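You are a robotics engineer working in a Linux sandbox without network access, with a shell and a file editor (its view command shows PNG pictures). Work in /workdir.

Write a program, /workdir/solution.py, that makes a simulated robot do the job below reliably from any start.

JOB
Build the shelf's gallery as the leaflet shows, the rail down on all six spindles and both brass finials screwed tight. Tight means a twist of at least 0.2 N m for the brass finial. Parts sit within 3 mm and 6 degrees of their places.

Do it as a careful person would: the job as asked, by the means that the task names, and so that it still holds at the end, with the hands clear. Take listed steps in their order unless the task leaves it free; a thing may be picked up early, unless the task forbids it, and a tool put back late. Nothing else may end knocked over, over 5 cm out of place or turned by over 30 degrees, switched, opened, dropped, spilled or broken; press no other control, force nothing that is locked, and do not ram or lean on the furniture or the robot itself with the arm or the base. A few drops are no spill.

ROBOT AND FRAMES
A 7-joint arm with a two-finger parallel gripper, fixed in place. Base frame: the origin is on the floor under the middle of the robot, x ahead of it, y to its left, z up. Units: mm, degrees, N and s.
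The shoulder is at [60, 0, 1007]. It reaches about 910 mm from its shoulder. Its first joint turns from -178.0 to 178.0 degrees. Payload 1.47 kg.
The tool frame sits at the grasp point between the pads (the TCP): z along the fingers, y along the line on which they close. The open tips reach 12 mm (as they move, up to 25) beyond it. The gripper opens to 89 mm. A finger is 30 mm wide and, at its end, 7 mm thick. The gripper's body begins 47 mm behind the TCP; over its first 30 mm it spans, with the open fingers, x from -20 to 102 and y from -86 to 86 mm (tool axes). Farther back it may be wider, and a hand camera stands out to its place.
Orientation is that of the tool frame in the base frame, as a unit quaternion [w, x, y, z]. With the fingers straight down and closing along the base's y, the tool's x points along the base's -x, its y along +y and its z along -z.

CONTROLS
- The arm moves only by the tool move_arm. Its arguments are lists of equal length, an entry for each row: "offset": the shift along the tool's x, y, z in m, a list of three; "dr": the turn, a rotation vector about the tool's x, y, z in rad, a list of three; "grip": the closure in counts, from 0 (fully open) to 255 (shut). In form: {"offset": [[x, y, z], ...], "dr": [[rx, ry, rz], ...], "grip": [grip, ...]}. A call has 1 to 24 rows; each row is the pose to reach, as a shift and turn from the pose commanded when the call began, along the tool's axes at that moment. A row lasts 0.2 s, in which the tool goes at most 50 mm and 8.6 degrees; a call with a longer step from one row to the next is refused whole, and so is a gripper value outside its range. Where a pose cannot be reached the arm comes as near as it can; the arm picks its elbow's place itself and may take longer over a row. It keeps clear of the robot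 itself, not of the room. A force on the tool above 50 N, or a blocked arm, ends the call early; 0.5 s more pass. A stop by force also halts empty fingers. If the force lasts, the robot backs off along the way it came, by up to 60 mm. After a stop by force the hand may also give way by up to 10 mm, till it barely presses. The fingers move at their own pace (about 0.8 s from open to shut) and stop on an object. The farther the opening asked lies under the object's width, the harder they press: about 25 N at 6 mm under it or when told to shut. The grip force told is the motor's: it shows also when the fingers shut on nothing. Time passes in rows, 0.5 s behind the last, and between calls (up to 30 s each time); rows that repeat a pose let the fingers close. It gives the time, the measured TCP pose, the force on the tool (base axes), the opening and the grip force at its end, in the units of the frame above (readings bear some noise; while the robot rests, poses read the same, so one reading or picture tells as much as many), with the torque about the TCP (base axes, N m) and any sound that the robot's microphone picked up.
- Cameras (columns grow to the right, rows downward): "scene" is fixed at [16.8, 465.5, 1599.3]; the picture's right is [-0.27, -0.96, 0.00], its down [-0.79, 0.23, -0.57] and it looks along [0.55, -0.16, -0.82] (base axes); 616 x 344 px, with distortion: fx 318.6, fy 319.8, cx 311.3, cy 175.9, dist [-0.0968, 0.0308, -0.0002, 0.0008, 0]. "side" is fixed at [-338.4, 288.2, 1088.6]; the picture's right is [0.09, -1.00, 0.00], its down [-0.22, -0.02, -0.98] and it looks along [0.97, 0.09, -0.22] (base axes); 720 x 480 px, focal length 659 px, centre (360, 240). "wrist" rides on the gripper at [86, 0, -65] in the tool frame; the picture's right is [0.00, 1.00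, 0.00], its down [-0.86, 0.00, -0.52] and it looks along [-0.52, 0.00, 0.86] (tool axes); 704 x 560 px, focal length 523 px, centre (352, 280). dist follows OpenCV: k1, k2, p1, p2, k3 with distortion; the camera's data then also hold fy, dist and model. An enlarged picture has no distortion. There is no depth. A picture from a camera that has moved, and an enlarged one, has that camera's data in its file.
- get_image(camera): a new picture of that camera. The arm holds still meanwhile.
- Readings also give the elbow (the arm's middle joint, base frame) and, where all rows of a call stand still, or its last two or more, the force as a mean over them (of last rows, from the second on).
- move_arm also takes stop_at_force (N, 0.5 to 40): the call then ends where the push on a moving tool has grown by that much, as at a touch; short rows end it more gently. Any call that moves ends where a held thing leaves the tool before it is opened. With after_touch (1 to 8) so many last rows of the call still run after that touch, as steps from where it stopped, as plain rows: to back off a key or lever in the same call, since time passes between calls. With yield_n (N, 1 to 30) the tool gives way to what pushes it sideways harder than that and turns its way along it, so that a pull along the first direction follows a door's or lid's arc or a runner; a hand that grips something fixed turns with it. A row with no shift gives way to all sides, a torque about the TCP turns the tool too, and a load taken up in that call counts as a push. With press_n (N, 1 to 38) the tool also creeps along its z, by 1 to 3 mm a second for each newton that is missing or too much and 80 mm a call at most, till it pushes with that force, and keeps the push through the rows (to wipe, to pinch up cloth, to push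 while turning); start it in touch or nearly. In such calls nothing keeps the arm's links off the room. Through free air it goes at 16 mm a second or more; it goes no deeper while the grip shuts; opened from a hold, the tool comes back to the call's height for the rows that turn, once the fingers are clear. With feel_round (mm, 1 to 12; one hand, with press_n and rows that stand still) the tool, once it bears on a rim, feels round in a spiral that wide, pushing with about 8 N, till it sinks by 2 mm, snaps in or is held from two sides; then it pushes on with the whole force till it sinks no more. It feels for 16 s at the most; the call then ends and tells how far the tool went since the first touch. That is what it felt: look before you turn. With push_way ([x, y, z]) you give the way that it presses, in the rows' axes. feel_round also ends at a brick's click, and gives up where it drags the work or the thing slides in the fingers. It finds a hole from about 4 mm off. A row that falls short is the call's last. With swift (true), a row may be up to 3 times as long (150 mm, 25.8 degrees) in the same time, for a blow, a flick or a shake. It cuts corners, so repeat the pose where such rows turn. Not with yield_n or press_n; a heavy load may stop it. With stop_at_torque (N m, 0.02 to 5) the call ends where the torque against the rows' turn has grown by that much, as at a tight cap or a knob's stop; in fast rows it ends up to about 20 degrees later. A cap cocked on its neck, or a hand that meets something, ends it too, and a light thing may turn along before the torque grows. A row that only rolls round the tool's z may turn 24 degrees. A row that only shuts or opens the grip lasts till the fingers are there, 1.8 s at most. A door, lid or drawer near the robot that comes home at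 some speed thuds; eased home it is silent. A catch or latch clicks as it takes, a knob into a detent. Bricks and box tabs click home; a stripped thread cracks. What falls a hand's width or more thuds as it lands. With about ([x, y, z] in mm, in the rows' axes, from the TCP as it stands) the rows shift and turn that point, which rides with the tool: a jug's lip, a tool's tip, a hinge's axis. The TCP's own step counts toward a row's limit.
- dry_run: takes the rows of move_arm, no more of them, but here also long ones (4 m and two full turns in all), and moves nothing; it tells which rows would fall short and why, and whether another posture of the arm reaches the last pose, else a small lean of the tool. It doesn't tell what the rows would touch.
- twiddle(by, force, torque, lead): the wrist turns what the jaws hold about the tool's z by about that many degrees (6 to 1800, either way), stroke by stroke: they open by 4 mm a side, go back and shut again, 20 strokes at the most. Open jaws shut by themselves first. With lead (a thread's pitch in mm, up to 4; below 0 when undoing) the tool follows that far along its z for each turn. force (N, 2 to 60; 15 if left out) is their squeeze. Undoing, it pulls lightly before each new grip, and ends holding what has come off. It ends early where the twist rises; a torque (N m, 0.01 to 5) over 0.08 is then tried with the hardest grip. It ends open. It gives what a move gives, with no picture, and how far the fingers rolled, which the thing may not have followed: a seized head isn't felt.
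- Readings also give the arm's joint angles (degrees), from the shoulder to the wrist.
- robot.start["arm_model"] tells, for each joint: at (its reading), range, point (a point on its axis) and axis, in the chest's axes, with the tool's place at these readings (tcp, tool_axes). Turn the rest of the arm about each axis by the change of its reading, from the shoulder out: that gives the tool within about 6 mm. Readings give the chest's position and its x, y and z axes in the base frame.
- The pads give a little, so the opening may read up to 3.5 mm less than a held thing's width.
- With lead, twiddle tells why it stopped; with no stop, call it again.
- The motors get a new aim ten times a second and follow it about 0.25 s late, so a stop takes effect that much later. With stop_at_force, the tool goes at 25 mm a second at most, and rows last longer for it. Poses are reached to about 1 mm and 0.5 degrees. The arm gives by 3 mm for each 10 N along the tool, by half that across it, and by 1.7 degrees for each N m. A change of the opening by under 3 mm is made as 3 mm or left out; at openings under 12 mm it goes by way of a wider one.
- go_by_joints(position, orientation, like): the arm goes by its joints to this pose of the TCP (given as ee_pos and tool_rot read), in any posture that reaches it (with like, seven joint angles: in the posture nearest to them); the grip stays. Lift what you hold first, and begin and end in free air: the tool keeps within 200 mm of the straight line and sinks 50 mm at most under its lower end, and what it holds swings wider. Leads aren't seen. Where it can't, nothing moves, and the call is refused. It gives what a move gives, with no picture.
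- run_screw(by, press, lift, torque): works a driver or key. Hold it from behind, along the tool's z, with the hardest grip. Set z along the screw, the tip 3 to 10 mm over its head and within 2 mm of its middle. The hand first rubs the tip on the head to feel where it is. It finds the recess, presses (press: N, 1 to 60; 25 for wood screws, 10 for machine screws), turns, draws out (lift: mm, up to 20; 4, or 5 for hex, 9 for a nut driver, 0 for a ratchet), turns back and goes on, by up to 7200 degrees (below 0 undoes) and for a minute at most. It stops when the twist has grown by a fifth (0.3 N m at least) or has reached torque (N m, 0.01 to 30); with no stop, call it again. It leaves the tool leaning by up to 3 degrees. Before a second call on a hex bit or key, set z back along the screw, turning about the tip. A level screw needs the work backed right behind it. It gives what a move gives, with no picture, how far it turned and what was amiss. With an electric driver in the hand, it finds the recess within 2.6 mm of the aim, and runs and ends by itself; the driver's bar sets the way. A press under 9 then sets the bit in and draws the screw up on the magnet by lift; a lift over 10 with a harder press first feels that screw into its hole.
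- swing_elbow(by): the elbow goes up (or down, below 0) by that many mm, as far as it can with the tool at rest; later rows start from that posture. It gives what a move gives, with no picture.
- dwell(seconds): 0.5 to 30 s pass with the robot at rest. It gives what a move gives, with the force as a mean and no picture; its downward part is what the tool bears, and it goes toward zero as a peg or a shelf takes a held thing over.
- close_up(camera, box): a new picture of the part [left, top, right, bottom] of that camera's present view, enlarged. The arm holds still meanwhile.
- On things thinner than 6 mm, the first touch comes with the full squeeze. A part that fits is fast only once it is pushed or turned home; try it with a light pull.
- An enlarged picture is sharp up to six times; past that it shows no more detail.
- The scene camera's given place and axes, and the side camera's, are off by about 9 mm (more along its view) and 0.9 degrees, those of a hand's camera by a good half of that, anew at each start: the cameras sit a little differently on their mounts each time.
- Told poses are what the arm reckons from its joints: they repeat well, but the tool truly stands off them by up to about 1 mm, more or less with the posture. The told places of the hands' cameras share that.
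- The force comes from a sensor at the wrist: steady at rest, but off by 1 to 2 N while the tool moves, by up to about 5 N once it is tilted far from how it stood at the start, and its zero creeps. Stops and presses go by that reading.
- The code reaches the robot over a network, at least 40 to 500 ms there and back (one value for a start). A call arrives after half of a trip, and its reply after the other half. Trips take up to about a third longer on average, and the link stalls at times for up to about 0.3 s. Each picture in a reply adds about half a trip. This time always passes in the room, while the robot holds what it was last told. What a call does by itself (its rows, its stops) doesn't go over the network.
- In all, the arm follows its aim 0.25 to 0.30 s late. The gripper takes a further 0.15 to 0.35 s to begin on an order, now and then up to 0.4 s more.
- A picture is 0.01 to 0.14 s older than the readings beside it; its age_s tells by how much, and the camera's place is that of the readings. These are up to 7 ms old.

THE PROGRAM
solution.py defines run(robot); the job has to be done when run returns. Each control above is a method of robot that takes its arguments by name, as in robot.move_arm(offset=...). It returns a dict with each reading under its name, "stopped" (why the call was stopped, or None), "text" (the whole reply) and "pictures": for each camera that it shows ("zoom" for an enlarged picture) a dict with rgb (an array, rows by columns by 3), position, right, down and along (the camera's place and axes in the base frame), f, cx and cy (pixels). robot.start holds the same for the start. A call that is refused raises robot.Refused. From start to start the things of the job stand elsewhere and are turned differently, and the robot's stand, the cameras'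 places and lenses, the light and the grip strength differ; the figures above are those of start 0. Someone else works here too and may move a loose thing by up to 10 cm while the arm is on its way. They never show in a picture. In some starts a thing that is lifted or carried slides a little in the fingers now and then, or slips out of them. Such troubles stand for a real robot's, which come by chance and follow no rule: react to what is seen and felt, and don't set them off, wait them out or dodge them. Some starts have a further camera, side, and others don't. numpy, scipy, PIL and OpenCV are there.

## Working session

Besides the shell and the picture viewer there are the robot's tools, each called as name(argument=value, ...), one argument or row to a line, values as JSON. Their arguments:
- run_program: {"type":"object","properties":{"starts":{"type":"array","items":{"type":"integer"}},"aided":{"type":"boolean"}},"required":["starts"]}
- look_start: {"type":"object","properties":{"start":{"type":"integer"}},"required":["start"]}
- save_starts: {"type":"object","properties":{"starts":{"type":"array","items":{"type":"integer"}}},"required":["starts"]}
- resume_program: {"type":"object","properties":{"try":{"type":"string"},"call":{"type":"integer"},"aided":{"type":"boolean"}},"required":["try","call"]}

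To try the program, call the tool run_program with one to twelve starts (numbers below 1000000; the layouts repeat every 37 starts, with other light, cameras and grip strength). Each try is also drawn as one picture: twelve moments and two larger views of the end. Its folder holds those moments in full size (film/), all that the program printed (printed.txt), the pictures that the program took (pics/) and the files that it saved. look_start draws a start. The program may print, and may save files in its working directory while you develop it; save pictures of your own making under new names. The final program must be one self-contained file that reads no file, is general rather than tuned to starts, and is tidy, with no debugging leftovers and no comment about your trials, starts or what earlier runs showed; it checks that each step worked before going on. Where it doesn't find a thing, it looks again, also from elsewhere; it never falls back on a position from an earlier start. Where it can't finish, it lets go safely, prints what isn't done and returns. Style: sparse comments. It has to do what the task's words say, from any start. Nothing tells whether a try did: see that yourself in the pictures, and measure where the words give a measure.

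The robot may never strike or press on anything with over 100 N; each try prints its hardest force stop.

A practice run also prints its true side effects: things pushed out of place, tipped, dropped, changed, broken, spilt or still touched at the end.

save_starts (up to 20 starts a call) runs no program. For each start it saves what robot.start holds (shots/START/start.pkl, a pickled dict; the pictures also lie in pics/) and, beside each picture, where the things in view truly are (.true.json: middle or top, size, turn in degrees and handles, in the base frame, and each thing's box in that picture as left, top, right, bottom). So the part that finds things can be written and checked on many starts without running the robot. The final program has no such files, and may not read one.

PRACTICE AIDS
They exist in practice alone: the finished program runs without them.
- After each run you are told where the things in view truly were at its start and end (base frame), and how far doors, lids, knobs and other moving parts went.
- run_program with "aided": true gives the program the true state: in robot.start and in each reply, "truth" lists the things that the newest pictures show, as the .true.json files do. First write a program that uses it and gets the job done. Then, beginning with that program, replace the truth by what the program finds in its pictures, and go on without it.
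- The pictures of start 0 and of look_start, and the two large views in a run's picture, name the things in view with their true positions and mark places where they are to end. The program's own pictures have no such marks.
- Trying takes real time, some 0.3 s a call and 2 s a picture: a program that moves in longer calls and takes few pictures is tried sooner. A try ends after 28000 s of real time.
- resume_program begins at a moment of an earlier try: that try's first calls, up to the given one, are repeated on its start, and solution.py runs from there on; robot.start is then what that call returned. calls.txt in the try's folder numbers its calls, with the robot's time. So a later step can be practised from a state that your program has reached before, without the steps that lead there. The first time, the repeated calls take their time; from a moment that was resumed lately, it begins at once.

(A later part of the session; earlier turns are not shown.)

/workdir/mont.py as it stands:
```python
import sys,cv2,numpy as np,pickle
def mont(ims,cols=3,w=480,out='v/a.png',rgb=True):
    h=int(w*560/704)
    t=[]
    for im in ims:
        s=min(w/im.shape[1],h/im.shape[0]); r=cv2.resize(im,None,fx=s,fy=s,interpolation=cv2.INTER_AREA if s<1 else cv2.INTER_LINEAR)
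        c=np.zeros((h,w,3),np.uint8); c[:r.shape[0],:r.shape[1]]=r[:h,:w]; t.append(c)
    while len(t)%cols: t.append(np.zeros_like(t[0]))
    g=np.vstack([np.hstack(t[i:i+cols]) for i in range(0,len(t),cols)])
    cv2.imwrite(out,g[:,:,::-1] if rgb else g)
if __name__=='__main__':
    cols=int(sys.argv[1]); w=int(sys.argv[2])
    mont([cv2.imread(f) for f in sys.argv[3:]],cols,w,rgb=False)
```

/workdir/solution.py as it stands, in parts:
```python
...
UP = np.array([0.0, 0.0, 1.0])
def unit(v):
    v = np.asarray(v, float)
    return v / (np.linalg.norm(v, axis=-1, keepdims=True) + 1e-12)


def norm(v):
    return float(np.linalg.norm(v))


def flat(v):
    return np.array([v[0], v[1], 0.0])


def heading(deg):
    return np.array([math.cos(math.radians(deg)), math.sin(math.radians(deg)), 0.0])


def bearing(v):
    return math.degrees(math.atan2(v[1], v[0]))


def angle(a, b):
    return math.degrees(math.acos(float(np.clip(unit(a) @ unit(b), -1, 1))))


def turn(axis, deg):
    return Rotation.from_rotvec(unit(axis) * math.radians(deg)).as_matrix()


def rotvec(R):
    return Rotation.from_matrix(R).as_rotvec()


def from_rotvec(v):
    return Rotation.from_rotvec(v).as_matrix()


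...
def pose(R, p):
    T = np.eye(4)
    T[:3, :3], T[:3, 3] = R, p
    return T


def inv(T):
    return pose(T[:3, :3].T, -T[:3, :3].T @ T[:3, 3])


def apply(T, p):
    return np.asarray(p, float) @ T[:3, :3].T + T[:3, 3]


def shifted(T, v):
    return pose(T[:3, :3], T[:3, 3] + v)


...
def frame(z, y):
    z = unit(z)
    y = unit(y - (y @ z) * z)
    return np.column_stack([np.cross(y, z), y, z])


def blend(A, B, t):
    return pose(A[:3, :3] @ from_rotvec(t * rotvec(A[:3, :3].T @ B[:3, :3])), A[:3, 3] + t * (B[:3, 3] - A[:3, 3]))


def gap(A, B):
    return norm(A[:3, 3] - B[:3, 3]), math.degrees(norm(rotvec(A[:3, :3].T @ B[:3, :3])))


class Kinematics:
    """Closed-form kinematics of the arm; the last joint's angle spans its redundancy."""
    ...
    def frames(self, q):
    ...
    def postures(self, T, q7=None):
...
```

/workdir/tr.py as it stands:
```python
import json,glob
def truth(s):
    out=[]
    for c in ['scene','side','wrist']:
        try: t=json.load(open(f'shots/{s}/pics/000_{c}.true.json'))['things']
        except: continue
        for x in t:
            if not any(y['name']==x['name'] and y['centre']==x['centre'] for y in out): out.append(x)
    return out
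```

View /workdir/v/a.png

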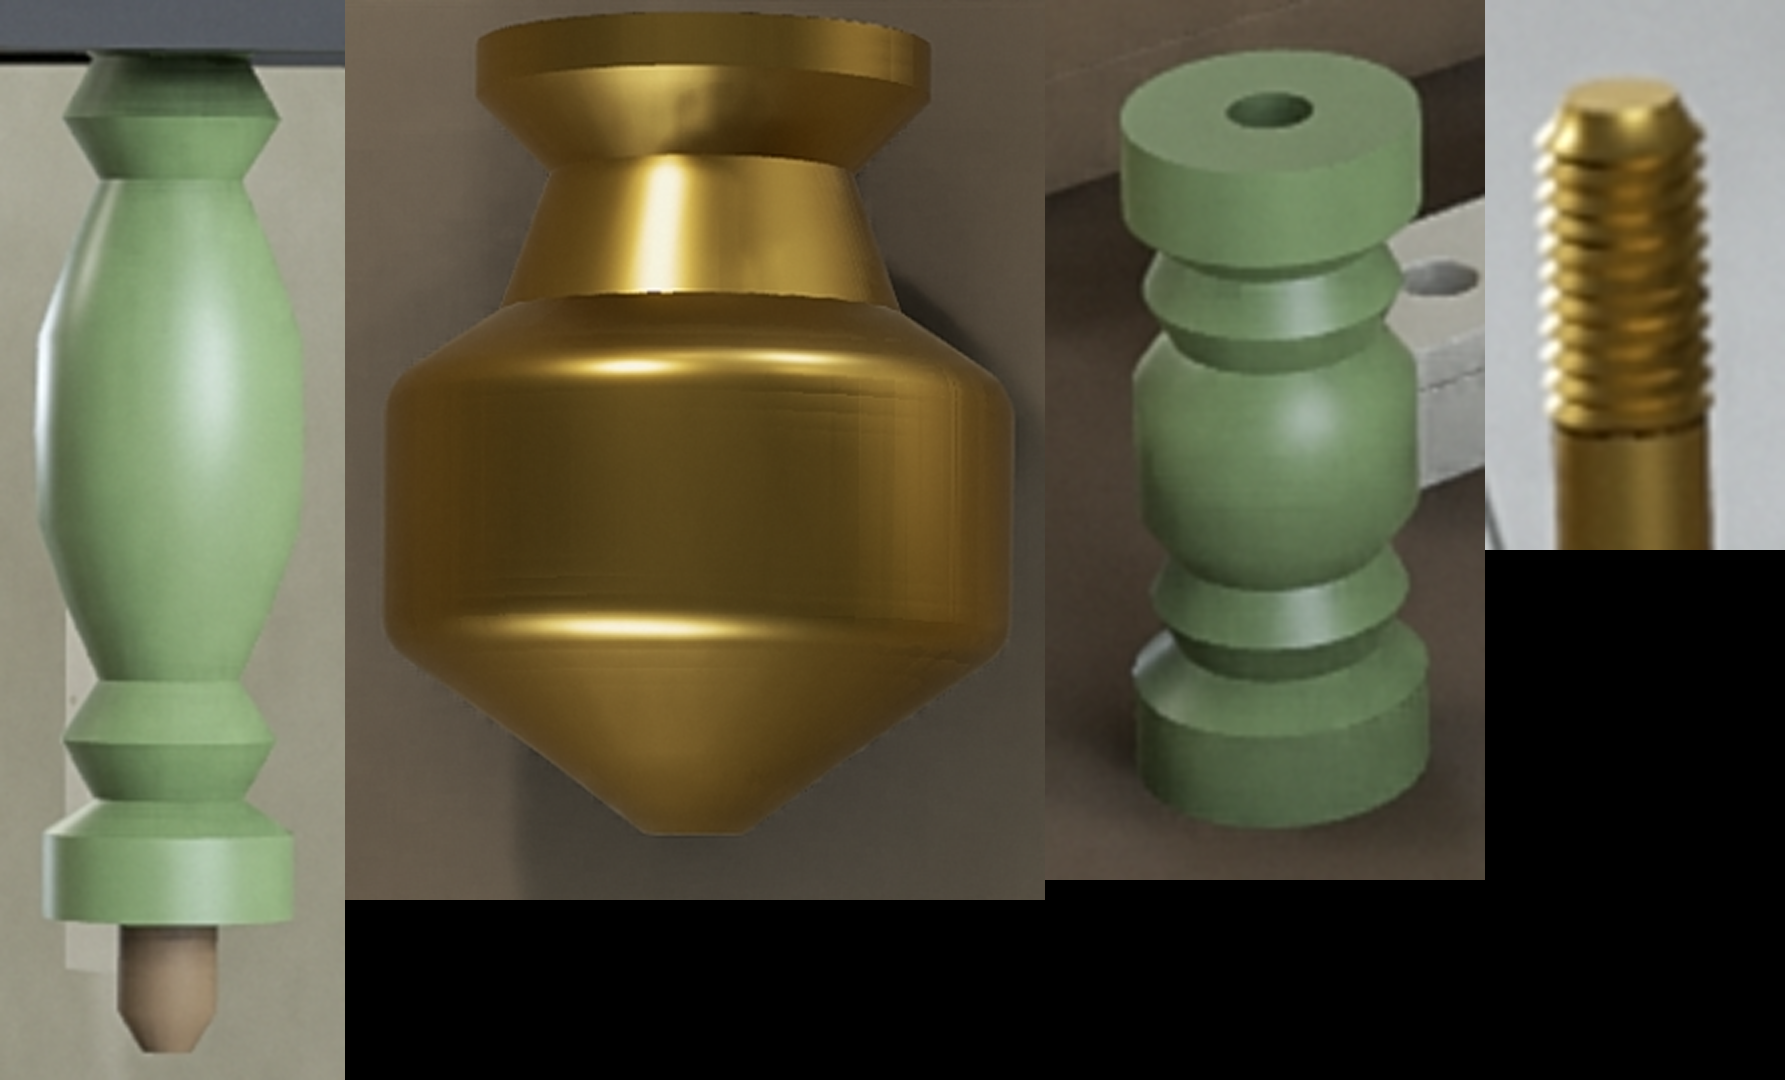

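```bash
cd /workdir
cat > src/b_vision.py <<'E'


CAMERA = pose(frame([-0.517, 0, 0.856], [-0.856, 0, -0.517]), [86, 0, -64.3])


class View:
    """A picture with its camera; mount corrects the told place of the camera."""

    def __init__(self, picture, mount=np.eye(4), opening=None):
        u, _, v = np.linalg.svd(np.column_stack([picture['right'], picture['down'], picture['along']]))
        self.told = pose(u @ v, picture['position'])
        self.tool = self.told @ inv(CAMERA)
        self.rgb = np.asarray(picture['rgb'])
        self.f = float(picture['f'])
        self.centre = np.array([picture['cx'], picture['cy']]) - 0.5
        self.size = np.array(self.rgb.shape[1::-1])
        self.opening = opening
        self.cache = {}
        self.remount(mount)

    def remount(self, mount):
        self.pose = self.told @ mount
        self.back = inv(self.pose)
        self.eye = self.pose[:3, 3]
        self.cache.pop('free', None)

    def project(self, P):
        c = apply(self.back, P)
        return c[..., :2] / np.maximum(c[..., 2:], 1.0) * self.f + self.centre

    def scale(self, P):
        """Pixels per millimetre at P."""
        return self.f / max(apply(self.back, P)[2], 1.0)

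    def on_level(self, uv, z):
        uv = np.asarray(uv, float)
        ray = np.concatenate([(uv - self.centre) / self.f, np.ones(uv.shape[:-1] + (1,))], -1) @ self.pose[:3, :3].T
        return self.eye + ray * ((z - self.eye[2]) / np.minimum(ray[..., 2:], -1e-3))

    def inside(self, uv, margin=0):
        return np.all((uv >= margin) & (uv <= self.size - 1 - margin), -1)

    def free(self):
        """1 where the fingers don't hide the scene."""
        if 'free' not in self.cache:
            mask = np.ones(self.rgb.shape[:2], np.uint8)
            if self.opening is not None:
                paint(mask, [self.project(apply(self.tool, p)) for p in finger_pieces(self.opening, True)], 0)
                mask = cv2.erode(mask, np.ones((2 * int(0.004 * self.f) + 1,) * 2, np.uint8))
            self.cache['free'] = mask
        return self.cache['free']

    def sees(self, P, margin=2):
        uv = self.project(P)
        return self.inside(uv, margin) & (lookup(self.free(), uv) > 0)

    def logs(self):
        if 'logs' not in self.cache:
            self.cache['logs'] = np.log(cv2.GaussianBlur(self.rgb.astype(np.float32), (0, 0), 0.8) + 12)
        return self.cache['logs']


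def lookup(image, uv):
    i = np.clip(np.rint(uv), 0, np.array(image.shape[1::-1]) - 1).astype(int)
    return image[i[..., 1], i[..., 0]]


def sample(image, uv):
    uv = np.asarray(uv, np.float32)
    return cv2.remap(image, uv[..., 0], uv[..., 1], cv2.INTER_LINEAR, borderMode=cv2.BORDER_REPLICATE)


def paint(mask, outlines, value):
    for uv in outlines:
        hull = cv2.convexHull(np.clip(uv * 16, -2e5, 2e5).astype(np.int32))
        cv2.fillConvexPoly(mask, hull, value, cv2.LINE_8, 4)


def box(x, y, z):
    return np.array([[a, b, c] for a in x for b in y for c in z], float)


def ring(r, z, n=48):
    t = np.arange(n) * 2 * math.pi / n
    return np.column_stack([r * np.cos(t), r * np.sin(t), np.full(n, z)])


def lathe(profile, n=48):
    return [np.vstack([ring(r0, z0, n), ring(r1, z1, n)]) for (z0, r0), (z1, r1) in zip(profile, profile[1:]) if z1 > z0]


def mirrored(half):
    return [(-z, r) for z, r in half[::-1]] + half


def tip_reach(opening):
    """How far the finger tips stand beyond the TCP."""
    return math.sqrt(55.0 ** 2 - (opening / 2 - 8.8) ** 2) - 29.8


def finger_plate(half, y0, y1, end, corner):
    t = np.radians(np.arange(0, 91, 15))
    arc = np.column_stack([half - corner + corner * np.cos(t), end - corner + corner * np.sin(t)])
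    rim = np.vstack([arc, arc * [-1, 1], [[half, -39], [-half, -39]]])
    return np.array([[x, y, z] for x, z in rim for y in (y0, y1)])


FINGER = [(15.5, 2.0, 7.0, 0.0, 3.0), (14.5, 0.0, 2.0, -1.0, 3.0), (8.0, 7.0, 15.0, -6.0, 5.0)]


def finger_pieces(opening, links=False):
    pieces = [finger_plate(*p) for p in FINGER]
    if links:
        pieces += [box((-15, 15), (1, 19), (-60, -38)), box((-12, 12), (5, 36), (-70, -50))]
    return [(p + [0, opening / 2, tip_reach(opening)]) * [1, side, 1] for side in (1, -1) for p in pieces]


def outline(view, T, pieces, step):
    """Points of the silhouette of a union of convex pieces, with their outward normals in the picture."""
    shapes = [view.project(apply(T, p)) for p in pieces]
    points, normals = [], []
    for piece, uv in zip(pieces, shapes):
        i = cv2.convexHull(uv.astype(np.float32), returnPoints=False, clockwise=False)[:, 0]
        j = np.roll(i, -1)
        d = uv[j] - uv[i]
        length = np.linalg.norm(d, axis=1) + 1e-9
        total = np.concatenate([[0], np.cumsum(length)])
        s = np.arange(step / 2, min(total[-1], 20000), step)
        k = np.searchsorted(total, s) - 1
        t = ((s - total[k]) / length[k])[:, None]
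        points.append(piece[i[k]] * (1 - t) + piece[j[k]] * t)
        normals.append(d[k][:, ::-1] * [1, -1] / length[k, None])
    points, normals = np.vstack(points), np.vstack(normals)
    mask = np.zeros(view.rgb.shape[:2], np.uint8)
    paint(mask, shapes, 1)
    uv = view.project(apply(T, points))
    keep = view.inside(uv, 3) & (lookup(mask, uv + 1.8 * normals) == 0) & (lookup(mask, uv + 4 * normals) == 0)
    return points[keep], normals[keep]


# Weights on log R, G, B that rise from the surroundings into a thing of that colour.
TINTS = {'green': (-3.0, 3.6, -0.6), 'brass': (0.6, 0.6, -1.2), 'white': (-1.2, 0.0, 2.2), 'dark': (-0.6, -0.3, 0.0)}


def find_edges(view, uv, normals, tint, reach):
    """For each point, the offset along its normal to the best edge, and that edge's strength."""
    t = np.arange(-math.ceil(reach) - 3, math.ceil(reach) + 4, 1.0)
    line = uv[:, None] + t[None, :, None] * normals[:, None]
    side = normals[:, None, ::-1] * [1.5, -1.5]
    logs = sum(sample(view.logs(), line + k * side) for k in (-1, 0, 1)) / 3
    drop = (logs[:, :-4] + 2 * logs[:, 1:-3] - 2 * logs[:, 3:-1] - logs[:, 4:]) / 3
    contrast = np.linalg.norm(drop, axis=2) / math.sqrt(3)
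    if tint is None:
        strength = contrast + 2 * np.linalg.norm(drop - drop.mean(2, keepdims=True), axis=2)
    else:
        signed = drop @ TINTS[tint]
        strength = np.maximum(signed, 0) + 0.25 * contrast * (signed > -0.02)
    t = t[2:-2]
    best = np.argmax((np.sqrt(strength) * np.exp(-0.25 * (t / reach) ** 2))[:, 1:-1], 1) + 1
    rows = np.arange(len(uv))
    for _ in range(2):
        best = np.clip(best + np.argmax([strength[rows, best + k] for k in (-1, 0, 1)], 0) - 1, 1, len(t) - 2)
    a, b, c = (strength[rows, best + k] for k in (-1, 0, 1))
    peak = (b >= a) & (b >= c)
    return t[best] + np.clip((a - c) / (2 * (a - 2 * b + c) - 1e-9), -0.5, 0.5), b * peak


def fit(place, x, views, contour, reaches, prior=None):
    """Moves a model's contours onto the pictures' edges.

    place(x, view) is the model's pose, contour(view, T) a list of (points, normals, tint),
    reaches the search ranges in mm, prior(x) further residuals in units of their spread.
    Returns x and, for each view, the share of the contour that lies on an edge.
    """
    x = np.array(x, float)
    shares = []
    for reach in list(reaches) + [None]:
        terms, shares = [], []
        for view in views:
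            T = place(x, view)
            hits = total = 0
            for points, normals, tint in contour(view, T):
                if len(points) < 3:
                    continue
                world = apply(T, points)
                uv, scale = view.project(world), view.scale(world.mean(0))
                pixels = max((reach or reaches[-1]) * scale, 2.0)
                offset, strength = find_edges(view, uv, normals, tint, pixels)
                hits += np.sum((np.abs(offset) < max(1.2, 0.3 * scale)) & (strength > 0.035))
                total += len(points)
                spread = max(0.3 * pixels, 0.6)
                weight = np.clip((strength - 0.02) / 0.08, 0, 1) * 0.3
                terms.append((view, points, normals, uv + offset[:, None] * normals, weight, spread))
            shares.append(hits / max(total, 12))
        if reach is None or not terms:
            break

        def misses(y):
            return np.concatenate([np.sum((v.project(apply(place(y, v), p)) - goal) * n, 1) / s for v, p, n, goal, _, s in terms])

        weight = np.concatenate([term[4] for term in terms])
        steps = np.eye(len(x)) * 1e-3
        r = misses(x)
        J = np.column_stack([(misses(x + d) - r) / 1e-3 for d in steps])
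        p = prior(x) if prior else np.zeros(0)
        K = np.column_stack([(prior(x + d) - p) / 1e-3 for d in steps]) if prior else np.zeros((0, len(x)))
        move = np.zeros(len(x))
        for soft in (3.0, 2.0, 1.4, 1.0, 1.0):
            w = weight / (1 + ((r + J @ move) / soft) ** 2) ** 2
            move = -np.linalg.solve(J.T @ (J * w[:, None]) + K.T @ K + 1e-4 * np.eye(len(x)), J.T @ (w * r) + K.T @ p)
        x += move
    return x, shares


def nudged(T, x):
    """T shifted by x[:3] mm and turned by x[3:] degrees about its own axes."""
    return T @ pose(from_rotvec(np.radians(np.append(x[3:], np.zeros(6 - len(x))))), x[:3])
E
cat > exp/vlib.py <<'E'
import glob,pickle,sys,time
for f in sorted(glob.glob('/workdir/src/[a-y]_*.py')): exec(compile(open(f).read(),f,'exec'))
sys.path.insert(0,'/workdir')
from mont import mont
np.set_printoptions(suppress=True,precision=2,linewidth=170)
def draw(view,T,cont,im=None):
    im=view.rgb.copy() if im is None else im
    for pts,nr,_ in cont:
        for u,n in zip(view.project(apply(T,pts)),nr):
            cv2.line(im,tuple((u*16).astype(int)),tuple(((u+3*n)*16).astype(int)),(255,0,255),1,cv2.LINE_AA,4)
    return im
E
cat > exp/fing.py <<'E'
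exec(open('exp/vlib.py').read())
L=pickle.load(open('runs/007_start0/log.pkl','rb'))
x=pickle.load(open('exp/ba0.pkl','rb')); M=pose(from_rotvec(x[5:8]),x[8:11])
F=[l for l in L if l[0]=='fing' and l[1]['f']>600]
ims=[]
for l in F:
    v=View(l[1],M,l[3]); print(l[3],v.f, tip_reach(l[3]))
    ims.append(draw(v,v.tool,[outline(v,v.tool,finger_pieces(l[3]),6)+(0,)]))
mont([ims[i] for i in (0,1,4,5)],2,704)
E
python3 exp/fing.py
```

```text
88.8 1161.4 12.124217345109738
88.8 1161.4 12.124217345109738
54.0 1111.6 22.101445066587505
54.0 1111.6 22.101445066587505
30.0 1111.6 24.84942817633136
0.0 1111.6 24.491435788713492
```

View /workdir/v/a.png

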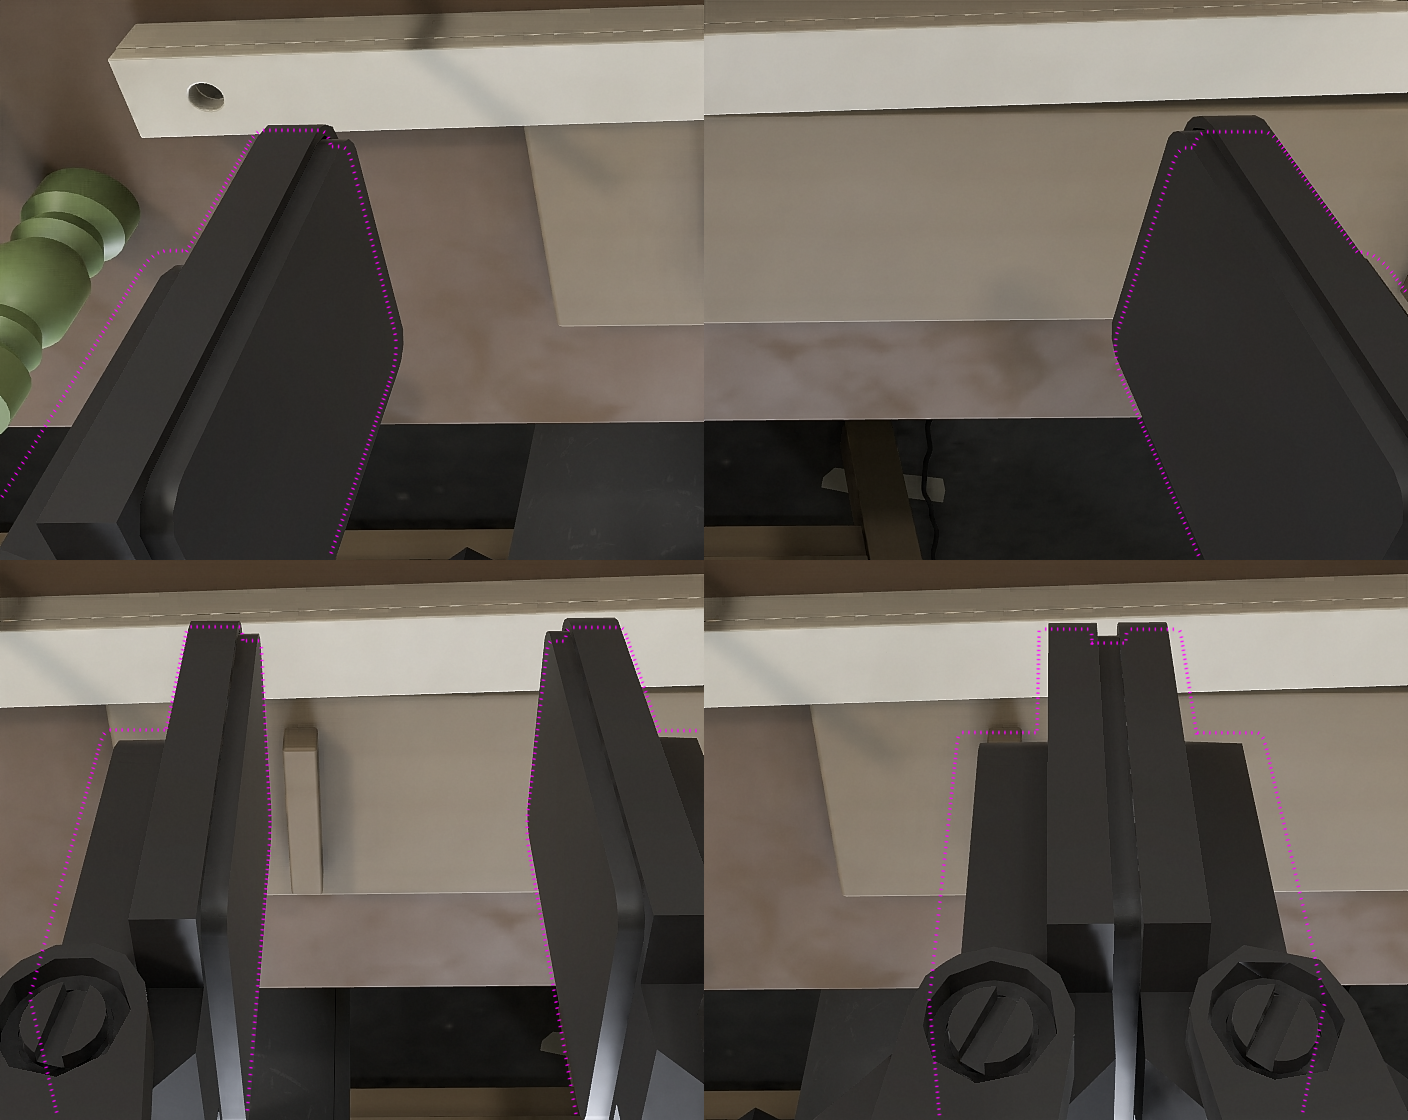

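```bash
cd /workdir; cat > src/c_space.py <<'E'


def hand_boxes(opening):
    """The hand as boxes in tool axes, one side of its mirror plane: lows and highs."""
    y, z = opening / 2, tip_reach(opening)
    boxes = np.array([
        (-15.5, y, z - 42, 15.5, y + 7, z), (-8.5, y, z - 42, 8.5, y + 14.5, z - 6),
        (-16, y, z - 72, 16, y + 21, z - 38), (-13, y, z - 90, 13, y + 37, z - 51), (-10, y, z - 100, 10, y + 54, z - 62),
        (-29, -55, -80, 29, 55, -45), (-36, -56, -115, 36, 56, -80), (-44, -54, -190, 44, 54, -115),
        (-64, -22, -133, -30, 22, -82), (70, -25, -111, 119, 25, -59), (30, -13, -145, 92, 13, -88)])
    return boxes[:, :3], boxes[:, 3:]


def box_distance(points, low, high):
    d = np.maximum(low - points, points - high)
    return np.linalg.norm(np.maximum(d, 0), axis=-1) + np.minimum(d.max(-1), 0)


def box_edges(half, step):
    out = []
    for axis in range(3):
        along = np.linspace(-half[axis], half[axis], int(2 * half[axis] / step) + 2)
        spans = [along if k == axis else (-half[k], half[k]) for k in range(3)]
        out.append(box(*spans))
    return np.vstack(out)


class Solid:
    """An obstacle: points on its outside and, if it is a box, that box."""

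    def __init__(self, T, points=None, half=None):
        self.half = None if half is None else np.array(half, float)
        self.points = apply(T, box_edges(self.half, 5) if points is None else points)
        self.back = inv(T)
        self.middle = (self.points.min(0) + self.points.max(0)) / 2
        self.radius = np.linalg.norm(self.points - self.middle, axis=1).max()

    def distance(self, points):
        if self.half is not None:
            return box_distance(apply(self.back, points), -self.half, self.half)
        return np.linalg.norm(points[:, None] - self.points[None], axis=2).min(1)


class Space:
    """The table's height and the things on it, for keeping the arm clear."""

    def __init__(self, table):
        self.table = table
        self.solids = {}

    def near(self, P, reach, skip=()):
        return [s for name, s in self.solids.items() if name not in skip and norm(s.middle - P) < s.radius + reach]

    def hand_clearance(self, T, opening, skip=(), load=None):
        low, high = hand_boxes(opening)
        corners = np.concatenate([np.where(k, high, low) for k in box((0, 1), (0, 1), (0, 1))])
        corners = apply(T, np.vstack([corners, corners * [1, -1, 1]]))
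        least = corners[:, 2].min() - self.table
        solids = self.near(apply(T, [0, 0, -60]), 190, skip)
        if solids and least > -1:
            points = apply(inv(T), np.vstack([s.points for s in solids]))
            points[:, 1] = np.abs(points[:, 1])
            points = points[np.all((points > low.min(0) - 30) & (points < high.max(0) + 30), 1)]
            least = min([least, box_distance(points[:, None], low, high).min(initial=30)]
                        + [s.distance(corners).min() for s in solids if s.half is not None])
        if load is not None:
            least = min(least, self.load_clearance(apply(T, load), skip))
        return least

    def load_clearance(self, points, skip=()):
        middle = points.mean(0)
        solids = self.near(middle, np.linalg.norm(points - middle, axis=1).max() + 30, skip)
        return min([points[:, 2].min() - self.table] + [s.distance(points).min() for s in solids])

    def arm_clearance(self, frames):
        elbow, wrist, flange = frames[3, :3, 3], frames[5, :3, 3], apply(frames[6], [0, 0, -200])
        bend = wrist - 180 * frames[4, :3, 2]
        points = np.vstack([np.linspace(elbow, bend, 3), np.linspace(bend, wrist, 4), np.linspace(wrist, flange, 3)])
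        boxes = [s for s in self.near(wrist, 400) if s.half is not None]
        return min([points[:, 2].min() - self.table - 45] + [s.distance(points).min() for s in boxes]) - 62

    def hidden(self, eye, points, skip=()):
        """Which of the points lie behind another thing, seen from eye."""
        out = np.zeros(len(points), bool)
        rays = unit(points - eye)
        far = np.linalg.norm(points - eye, axis=1)
        for s in self.near(points.mean(0), 200, skip):
            if s.half is None:
                along = rays @ (s.points - eye).T
                off = np.sum((s.points - eye) ** 2, 1) - along ** 2
                out |= np.any((off < 9) & (along < far[:, None] - 3), 1)
            else:
                o, d = apply(s.back, eye), rays @ s.back[:3, :3].T + 1e-9
                a, b = (-s.half - o) / d, (s.half - o) / d
                enter, leave = np.minimum(a, b).max(1), np.maximum(a, b).min(1)
                out |= (leave - enter > 2) & (enter < far - 4)
        return out
E
cat > src/d_arm.py <<'E'


class Trouble(Exception):
    """A step didn't work; the caller looks again and retries."""


def downward(p, camera_bearing, tilt=0):
    """A tool pose with the fingers down and the camera toward a bearing; tilt raises the camera's side."""
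    x = heading(camera_bearing)
    return pose(np.column_stack([x, np.cross(x, UP), -UP]) @ turn([0, 1, 0], tilt), p)


class Arm:
    FULL = 88.8

    def __init__(self, robot, space):
        self.robot, self.space = robot, space
        self.model = Kinematics(robot.start)
        self.mount = np.eye(4)
        self.load = None
        self.read(robot.start)
        self.aim = self.pose.copy()
        self.counts = self.counts_for(self.opening)

    def read(self, reply):
        w, x, y, z = reply['tool_rot']
        self.pose = pose(Rotation.from_quat([x, y, z, w]).as_matrix(), reply['ee_pos'])
        self.q = np.array(reply['joint angles'], float)
        self.opening = float(reply['width'])
        self.force, self.torque = np.array(reply['wrist_force']), np.array(reply['ft_torque'])
        self.stopped = reply.get('stopped') or ''
        self.text = reply['text']

    def counts_for(self, opening):
        return int(np.clip(round((self.FULL - opening) / 0.3483), 0, 255))

    def look(self, P=None, size=None):
        """A wrist picture, enlarged to size mm around P if given."""
        if P is None:
            return View(self.robot.get_image(camera='wrist')['pictures']['wrist'], self.mount, self.opening)
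        lens = self.robot.start['pictures']['wrist']
        frame_size = np.array(lens['rgb'].shape[1::-1])
        c = apply(inv(self.pose @ CAMERA @ self.mount), P)
        half = frame_size / 2 * np.clip(size * lens['f'] / max(c[2], 1) / frame_size[1], 1 / 6, 1)
        middle = np.clip(c[:2] / max(c[2], 1) * lens['f'] + [lens['cx'], lens['cy']], half, frame_size - half)
        reply = self.robot.close_up(camera='wrist', box=[int(round(v)) for v in (*(middle - half), *(middle + half))])
        return View(reply['pictures']['zoom'], self.mount, self.opening)

    def rows(self, poses, counts=None, **options):
        """Runs through the poses; returns whether the call ran to its end."""
        counts = counts or [self.counts] * len(poses)
        steps = [inv(self.aim) @ T for T in poses]
        self.read(self.robot.move_arm(offset=[(D[:3, 3] / 1000).tolist() for D in steps],
                                      dr=[rotvec(D[:3, :3]).tolist() for D in steps], grip=counts, **options))
        self.counts = counts[-1]
        miss, twist = gap(self.pose, poses[-1])
        if 'press_n' in options or 'yield_n' in options:
            self.settle()
        elif self.stopped or miss > 2.5 + 0.35 * norm(self.force) or twist > 2 + 2 * norm(self.torque):
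            path = [self.aim] + list(poses)
            path = [blend(A, B, t) for A, B in zip(path, path[1:]) for t in np.linspace(0, 1, 21)]
            self.settle()
            nearest = min(path, key=lambda T: np.dot(gap(T, self.aim), (1, 1)))
            if np.dot(gap(nearest, self.aim), (1, 1)) < 2.5:
                self.aim = nearest
            self.stopped = self.stopped or 'fell short'
        else:
            self.aim = poses[-1].copy()
        return not self.stopped

    def settle(self):
        """Takes the commanded pose from the readings, allowing for how far the arm gives."""
        z = self.pose[:3, 2]
        push = self.force if norm(self.force) > 3 else np.zeros(3)
        self.aim = shifted(self.pose, -0.15 * (push + (push @ z) * z))

    def line(self, T, step=25, **options):
        distance, twist = gap(self.aim, T)
        n = max(1, math.ceil(distance / step), math.ceil(twist / 7))
        return self.follow([blend(self.aim, T, (i + 1) / n) for i in range(n)], **options)

    def follow(self, poses, **options):
        return all(self.rows(poses[i:i + 24], **options) for i in range(0, len(poses), 24))

    def shift(self, v, step=25, **options):
        return self.line(shifted(self.aim, v), step, **options)

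    def touch(self, T, force=3.0, step=4):
        """Goes toward T; returns whether it met something on the way."""
        return not self.line(T, step, stop_at_force=force) and 'force' in self.stopped

    def open_to(self, opening):
        if self.counts != self.counts_for(opening):
            self.rows([self.aim] * 2, [self.counts_for(opening)] * 2)

    def strain(self, q):
        """How awkward postures are."""
        q = np.atleast_2d(q)
        over = np.maximum(np.abs(q - [0, 20, 0, 95, 0, 55, 0]) - [120, 60, 40, 55, 70, 65, 140], 0)
        return 0.3 * np.abs(q[:, 2]) + 0.1 * np.abs(q[:, 4]) + over @ [2, 1, 1, 3, 1, 1.5, 1.5]

    def posture(self, T, near=None, fine=False):
        """The best posture for a pose and its cost, or None."""
        Q = self.model.postures(T, np.arange(-172, 173, 1.0 if fine else 4.0))
        Q = Q[(Q[:, 3] > 30) & (np.abs(Q[:, 2]) < 110) & (Q[:, 5] > -50)]
        if not len(Q):
            return None, math.inf
        cost = self.strain(Q)
        rank = cost if near is None else 0.3 * cost + np.abs(Q - near).sum(1)
        return Q[np.argmin(rank)], cost[np.argmin(rank)]

    def reachable(self, poses):
        """The cost of passing through the poses in one posture."""
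        q, worst = self.posture(poses[0])
        for T in poses[1:]:
            if q is None:
                break
            last, (q, cost) = q, self.posture(T, q)
            worst = math.inf if q is None or np.abs(q - last).max() > 50 else max(worst, cost)
        return worst

    def lowest(self, T):
        low, high = hand_boxes(self.opening)
        points = np.concatenate([np.where(k, high, low) for k in box((0, 1), (0, 1), (0, 1))])
        points = np.vstack([points, points * [1, -1, 1]] + ([] if self.load is None else [self.load]))
        return apply(T, points)[:, 2].min()

    def raised(self, q, height):
        T = self.model.frames(q)[0, -1]
        rise = height - self.lowest(T)
        if rise < 5:
            return q
        for back in (0, 30, 70, 130):
            up, _ = self.posture(shifted(T, rise * UP - back * unit(flat(T[:3, 3] - self.model.shoulder))), q, True)
            if up is not None:
                return up
        return q

    def room(self, a, b, margin):
        """Whether the straight way in joint angles from a to b stays clear."""
        ends = self.model.frames(np.array([a, b]))[:, -1]
        distance, twist = gap(*ends)
        n = int(distance / 15 + twist / (3 if self.load is not None else 7) + np.abs(a - b).max() / 10) + 2
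        clear = [self.space.hand_clearance(T, self.opening, load=self.load) for T in ends]
        for t, F in zip(np.linspace(0, 1, n), self.model.frames(np.linspace(a, b, n))):
            need = min(margin, clear[0] - 2 + 0.2 * t * distance, clear[1] - 2 + 0.2 * (1 - t) * distance)
            if self.space.hand_clearance(F[-1], self.opening, load=self.load) < need or self.space.arm_clearance(F) < 0:
                return False
        return True

    def route(self, goal):
        ends = self.model.frames(np.array([self.q, goal]))[:, -1]
        distance, twist = gap(*ends)
        if distance < 70 and np.abs(goal - self.q).max() < 50 and self.room(self.q, goal, 12):
            return [goal]
        for height in (115, 150, 200, 290):
            a, b = (self.raised(q, self.space.table + height) for q in (self.q, goal))
            if not (self.room(self.q, a, 12) and self.room(b, goal, 12)):
                continue
            if self.room(a, b, 12):
                return [a, b, goal]
            for lift in (15, 30):
                middle = (a + b) / 2 - [0, lift, 0, 0, 0, lift, 0]
                if self.room(a, middle, 12) and self.room(middle, b, 12):
                    return [a, middle, b, goal]
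        raise Trouble('no clear way for the arm')

    def jump(self, q, T=None, splits=3):
        T = self.model.frames(q)[0, -1] if T is None else T
        x, y, z, w = Rotation.from_matrix(T[:3, :3]).as_quat()
        try:
            self.read(self.robot.go_by_joints(position=T[:3, 3].tolist(), orientation=[w, x, y, z], like=q.tolist()))
        except self.robot.Refused:
            if not splits:
                raise Trouble('the arm cannot take that posture')
            self.jump((self.q + q) / 2, None, splits - 1)
            return self.jump(q, T, splits - 1)
        self.aim = T.copy()
        if self.stopped or gap(self.pose, T)[0] > 4:
            self.settle()
            raise Trouble('the arm was stopped: ' + self.stopped)

    def travel(self, T):
        """Goes to a pose through free air, over the things on the table."""
        goal, _ = self.posture(T, fine=True)
        if goal is None:
            raise Trouble('out of reach')
        for q in self.route(goal)[:-1]:
            if np.abs(q - self.q).max() > 1 and np.abs(q - goal).max() > 1e-6:
                self.jump(q)
        self.jump(goal, T)

    def aimed(self, P, distance, camera_bearing, tilt):
        """The tool pose from which the camera has P in the middle of its picture."""
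        T = downward(np.zeros(3), camera_bearing, tilt)
        return shifted(T, P - apply(T @ CAMERA @ self.mount, [0, -0.06 * distance, distance]))

    def viewpoint(self, points, distance, slant=30, skip=(), apart=(), toward=None):
        """A pose to see the points from, slant degrees off the vertical, at an angle to the eyes in apart."""
        P = points.mean(0)
        here = bearing(self.aim[:3, 0]) if toward is None else toward
        options = []
        for swing in range(-180, 180, 20):
            for tilt in (-20, -5, 10, 25, 40, 55):
                for far in (distance, distance * 1.35):
                    T = self.aimed(P, far, here + swing, tilt)
                    eye = apply(T, CAMERA[:3, 3])
                    cost = abs(swing) * (0.1 if toward is None else 0.6) + abs(angle(eye - P, UP) - slant) + (far - distance) / 4
                    options.append((cost + sum(3 * max(0, 38 - angle(eye - P, e - P)) for e in apart), T, eye))
        best, least = None, math.inf
        for cost, T, eye in sorted(options, key=lambda o: o[0]):
            if cost >= least:
                break
            cost += 0.5 * self.posture(T)[1]
            if cost < least and self.space.hand_clearance(T, self.opening, load=self.load) > 20:
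                cost += 150 * self.space.hidden(eye, points, skip).mean()
                if cost < least:
                    best, least = T, cost
        if best is None:
            raise Trouble('no place to look from')
        return best
E
cat > exp/dev.py <<'E'


import pickle as _pk, functools as _ft, os as _os, time as _tm, traceback as _tb
np.set_printoptions(suppress=True,precision=2,linewidth=190)
_LOG=open('log.txt','w'); _print=print
def dbg(*a): _print(*a,file=_LOG,flush=True)
_PICS=[]
_TAG=['']
def tag(t): _TAG[0]=t
_oldlook=Arm.look
def _look(self,*a,**k):
    v=_oldlook(self,*a,**k)
    _PICS.append(dict(tag=_TAG[0],jpg=cv2.imencode('.png',v.rgb)[1] if KEEP else None,told=v.told,f=v.f,centre=v.centre,opening=v.opening,mount=self.mount,q=self.q)); v.n=len(_PICS)-1
    return v
Arm.look=_look
KEEP=True
def save(): _pk.dump(_PICS,open('pics.pkl','wb'))
def things(r,n): return [x for x in r['truth'] if n in x['name']]
E
cat >> exp/vlib.py <<'E'
def mkview(p,mount=None):
    T=p['told']
    v=View(dict(right=T[:3,0],down=T[:3,1],along=T[:3,2],position=T[:3,3],rgb=cv2.imdecode(p['jpg'],1),f=p['f'],cx=p['centre'][0]+.5,cy=p['centre'][1]+.5),p['mount'] if mount is None else mount,p['opening'])
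    v.tag=p['tag']; return v
def load(d,tag=None,mount=None): return [mkview(p,mount) for p in pickle.load(open(d+'/pics.pkl','rb')) if tag is None or p['tag'].startswith(tag)]
E
python3 - <<'E'
from tr import *
D={s:[(x['name'],x['centre'],x['yaw'],x['tilt']) for x in truth(s)] for s in range(37)}
for s in range(37):
    l=[x for x in D[s] if 'leaf' in x[0]]; b=[x for x in D[s] if 'pine' in x[0]][0]
    if l:
        import math
        d=[l[0][1][i]-b[1][i] for i in (0,1)]
        print(s,round((d[0]-d[1])*.707),round((d[0]+d[1])*.707),l[0][2],end=' | ')
open('exp/truth_tab.py','w').write('TRUTH='+repr(D)+'\n')
E
cat > exp/e4.py <<'E'
def run(robot):
    sp=Space(740); a=Arm(robot,sp)
    b=things(robot.start,'pine')[0]
    s=[s for s in TRUTH if any('pine' in x[0] and x[1]==b['centre'] for x in TRUTH[s])][0]
    tr=TRUTH[s]
    for i,(n,c,y,t) in enumerate(tr):
        if 'leaf' in n: sp.solids[i]=Solid(pose(turn(UP,y),c),half=[210,96,133])
        elif 'board' not in n and 'rail' not in n: sp.solids[i]=Solid(pose(np.eye(3),c),half=[12,12,36])
    S=pose(turn(UP,b['yaw']),b['centre'][:2]+[751]); sp.solids['shelf']=Solid(S,half=[210,60,11])
    for k in (-1,1): sp.solids['rod',k]=Solid(pose(np.eye(3),apply(S,[182*k,-36,50])),half=[3,3,41])
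    try:
        tag('survey')
        for az in (0,22,44,66,88):
            a.travel(a.aimed(np.array([60,0,740])+600*heading(az),470,az,25)); a.look(); dbg(a.pose[:3,3],a.q)
        C=apply(S,[0,-36,11])
        tag('fing')
        a.travel(downward(apply(S,[-60,10,11+55]),-45))
        for w in (88.8,60,22):
            a.open_to(w); a.look(apply(a.pose,[0,0,12]),130 if w>80 else 100 if w>50 else 60)
        a.open_to(88.8)
        tag('holes')
        for x,az,tilt in ((-100,45,0),(100,45,0),(0,45,35),(0,-45,0),(0,135,0)):
            try: a.travel(a.aimed(apply(S,[x,-36,11]),270,az,tilt)); a.look()
            except Trouble as e: dbg(e)
        items=[(i,x) for i,x in enumerate(tr) if 'board' not in x[0] and 'leaf' not in x[0]]
        items.sort(key=lambda x:-bearing(x[1][1]))
        for i,(n,c,y,t) in items:
            eyes=[]
            if 'rail' in n:
                for x in (-165,165):
                    eyes=[]
                    for k in range(2):
                        P=np.array(c)+x*heading(y); tag(f'rail {i}')
                        a.travel(a.viewpoint(P[None],220,25,apart=eyes,toward=45 if k==0 else None)); eyes.append(a.look(P,130).eye)
                continue
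            if 'spindle' in n and (i+s)%3: continue
            for k in range(2):
                P=np.array(c); tag(f'part {i}')
                t0=_tm.time(); T=a.viewpoint(P+box([0],[0],[-10,0,10]),210,30,skip=[i],apart=eyes); t1=_tm.time()
                a.travel(T); eyes.append(a.look(P,100).eye); dbg(n,a.q,t1-t0)
    except Exception: dbg(_tb.format_exc())
    finally: save()
E
cat src/[a-d]_*.py exp/dev.py exp/truth_tab.py exp/e4.py > solution.py
```

```text
2 -27 253 -43.0 | 3 -103 297 -60.0 | 5 84 221 -40.0 | 15 -78 222 -52.0 | 19 8 251 -60.0 | 30 -52 266 -35.0 | 33 -49 251 -51.0 | 35 34 308 -46.0 | 
```

run_program(
  starts=[12,29],
  aided=true,
)

```text
start 12: the program ran to its end; ended at 90 s after 71 calls; force stops 0; side effects: none; picture: runs/009_start12/film.png
truly, at the start (base frame, mm): pine shelf board middle [530.0, 322.0, 791.0], turned -46.0 degrees; white gallery spindle middle [198.0, 488.0, 787.0], turned -45.0 degrees; green gallery spindle middle [247.0, 439.0, 787.0], turned -45.0 degrees; white gallery spindle middle [240.0, 530.0, 787.0], turned -45.0 degrees; gallery post middle [217.0, 615.0, 751.0], turned -135.0 degrees; white gallery spindle middle [654.0, 31.0, 787.0], turned -43.0 degrees; green gallery spindle middle [705.0, -17.0, 787.0], turned -43.0 degrees; white gallery spindle middle [695.0, 74.0, 787.0], turned -43.0 degrees; gallery post middle [592.0, 51.0, 768.0], turned 154.0 degrees; gallery rail middle [378.0, 150.0, 751.0], turned 136.0 degrees; brass finial middle [357.0, 604.0, 752.0], turned -7.0 degrees; brass finial middle [856.0, 45.0, 752.0], turned -58.0 degrees; rail board middle [445.0, 169.0, 748.0], turned -41.0 degrees; baluster board middle [717.0, 47.0, 749.0], turned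 -43.0 degrees
truly, at the end (base frame, mm): pine shelf board middle [530.0, 322.0, 791.0], turned -46.0 degrees; white gallery spindle middle [198.0, 488.0, 787.0], turned -45.0 degrees; green gallery spindle middle [247.0, 439.0, 787.0], turned -45.0 degrees; white gallery spindle middle [240.0, 530.0, 787.0], turned -45.0 degrees; gallery post middle [217.0, 615.0, 751.0], turned -135.0 degrees; white gallery spindle middle [654.0, 31.0, 787.0], turned -43.0 degrees; green gallery spindle middle [705.0, -17.0, 787.0], turned -43.0 degrees; white gallery spindle middle [695.0, 74.0, 787.0], turned -43.0 degrees; gallery post middle [592.0, 51.0, 768.0], turned 154.0 degrees; gallery rail middle [378.0, 150.0, 751.0], turned 136.0 degrees; brass finial middle [357.0, 604.0, 752.0], turned -7.0 degrees; brass finial middle [856.0, 45.0, 752.0], turned -58.0 degrees; baluster board middle [717.0, 47.0, 749.0], turned -43.0 degrees; rail board middle [445.0, 169.0, 748.0], turned -41.0 degrees; shelf leaflet middle [774.0, 439.0, 873.0], turned -41.0 degrees

start 29: the program ran to its end; ended at 83 s after 68 calls; force stops 0; side effects: none; picture: runs/009_start29/film.png
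truly, at the start (base frame, mm): pine shelf board middle [468.0, 321.0, 791.0], turned -43.0 degrees; white gallery spindle middle [225.0, 558.0, 787.0], turned -43.0 degrees; green gallery spindle middle [276.0, 510.0, 787.0], turned -43.0 degrees; white gallery spindle middle [266.0, 602.0, 787.0], turned -43.0 degrees; gallery post middle [228.0, 512.0, 777.0], turned 52.0 degrees; white gallery spindle middle [615.0, 71.0, 787.0], turned -45.0 degrees; green gallery spindle middle [665.0, 21.0, 787.0], turned -45.0 degrees; white gallery spindle middle [658.0, 113.0, 787.0], turned -45.0 degrees; gallery post middle [749.0, 193.0, 768.0], turned -134.0 degrees; gallery rail middle [378.0, 134.0, 746.0], turned -47.0 degrees; brass finial middle [222.0, 643.0, 752.0], turned 163.0 degrees; brass finial middle [638.0, -53.0, 752.0], turned -104.0 degrees; baluster board middle [679.0, 85.0, 749.0], turned -45.0 degrees; rail board middle [359.0, 234.0, 748.0], turned -47.0 degrees
truly, at the end (base frame, mm): pine shelf board middle [468.0, 321.0, 791.0], turned -43.0 degrees; white gallery spindle middle [225.0, 558.0, 787.0], turned -43.0 degrees; green gallery spindle middle [276.0, 510.0, 787.0], turned -43.0 degrees; white gallery spindle middle [266.0, 602.0, 787.0], turned -43.0 degrees; gallery post middle [228.0, 512.0, 777.0], turned 52.0 degrees; white gallery spindle middle [615.0, 71.0, 787.0], turned -45.0 degrees; green gallery spindle middle [665.0, 21.0, 787.0], turned -45.0 degrees; white gallery spindle middle [658.0, 113.0, 787.0], turned -45.0 degrees; gallery post middle [749.0, 193.0, 768.0], turned -134.0 degrees; gallery rail middle [378.0, 134.0, 746.0], turned -47.0 degrees; brass finial middle [222.0, 643.0, 752.0], turned 163.0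 degrees; brass finial middle [638.0, -53.0, 752.0], turned -104.0 degrees; baluster board middle [679.0, 85.0, 749.0], turned -45.0 degrees; rail board middle [359.0, 234.0, 748.0], turned -47.0 degrees
```

```bash
cd /workdir; for d in $(ls -d runs/* | tail -2); do cut -c1-170 $d/log.txt | head -14; tail -1 $d/calls.txt; done; python3 -c "
exec(open('exp/vlib.py').read())
V=load('$d')
mont([v.rgb for v in V[:16]],4,440)
"
```

```text
[ 631.1   -0.5 1115.3] [  7.6  -1.2  -7.6 102.9  -0.1  53.1   0. ]
[ 590.6  213.2 1115.5] [ 18.   -1.1   3.8 102.9   0.4  53.   -0.4]
[ 471.   396.4 1115.4] [ 28.6  -1.1  15.3 102.8   0.   53.4   0. ]
[ 292.9  522.  1115.6] [ 39.1  -1.   26.7 102.5   0.3  53.5   0. ]
[  80.1  570.9 1115.8] [ 49.5  -1.3  38.  102.7   1.1  53.4  -0.7]
gallery post [ 78.   42.7   1.   70.9  -5.   69.2 -54.3] 0.014945507049560547
gallery post [74.3 47.6  0.3 61.9  1.4 75.2 19. ] 0.024660587310791016
white gallery spindle [70.2 27.9  0.  88.2  1.3 68.6 14.6] 0.014151573181152344
white gallery spindle [ 70.6  19.6  -3.8 101.7   7.1  58.6  88.4] 0.022801637649536133
brass finial [60.4 47.4 -0.2 63.1  5.3 70.  83.4] 0.013008594512939453
brass finial [ 66.   57.    1.2  45.7  -4.8  80.5 -47.6] 0.02949070930480957
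gallery post [   8.1   13.6    1.3  114.1   -6.1   50.4 -111.7] 0.01307535171508789
gallery post [ -22.    50.7    0.8   71.6   41.    95.9 -136.7] 0.016943931579589844
brass finial [ -18.2   69.1    4.2   45.3   55.7   68.3 -105.6] 0.020143747329711914
71 89.6 s close_up
[ 631.3   -0.1 1115.6] [ -2.6  -1.    2.5 102.7   0.2  53.4  -0.3]
[ 589.8  215.1 1116.1] [  8.5  -1.   13.5 102.7   0.4  53.3  -0.1]
[ 470.6  397.6 1115.9] [ 19.5  -1.1  24.3 102.7   0.5  53.4  -0.4]
[ 292.2  521.7 1115.9] [ 30.4  -1.3  35.1 102.8   1.3  53.3  -0.8]
[  80.1  571.  1115.3] [ 82.8  -0.9   5.2 102.6   0.1  53.5  -0.1]
brass finial [ 77.6  51.1   2.6  56.3  -6.5  75.6 -53.8] 0.014501810073852539
brass finial [  49.4   57.2    2.8   64.6   51.3   81.6 -123. ] 0.018678903579711914
white gallery spindle [ 79.2  25.7  -2.2  92.6  -4.2  62.6 -75.9] 0.013401269912719727
white gallery spindle [  43.9   40.5    2.6   87.1   49.9   81.5 -130.5] 0.016339540481567383
gallery post [ 77.1  18.3  -1.2 105.1  -5.6  57.8 -76. ] 0.015483617782592773
gallery post [  42.8   55.3    5.1   62.3   36.7  100.2 -133.9] 0.0186307430267334
gallery post [  17.8   58.     2.9   42.3   -7.4   78.6 -104.3] 0.01816248893737793
gallery post [ 13.8  51.5  -1.5  54.2   5.5  71.3 126.3] 0.025159358978271484
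white gallery spindle [  7.7  24.9  -0.2  94.5   5.2  58.  119.8] 0.012618541717529297
68 83.1 s close_up
```

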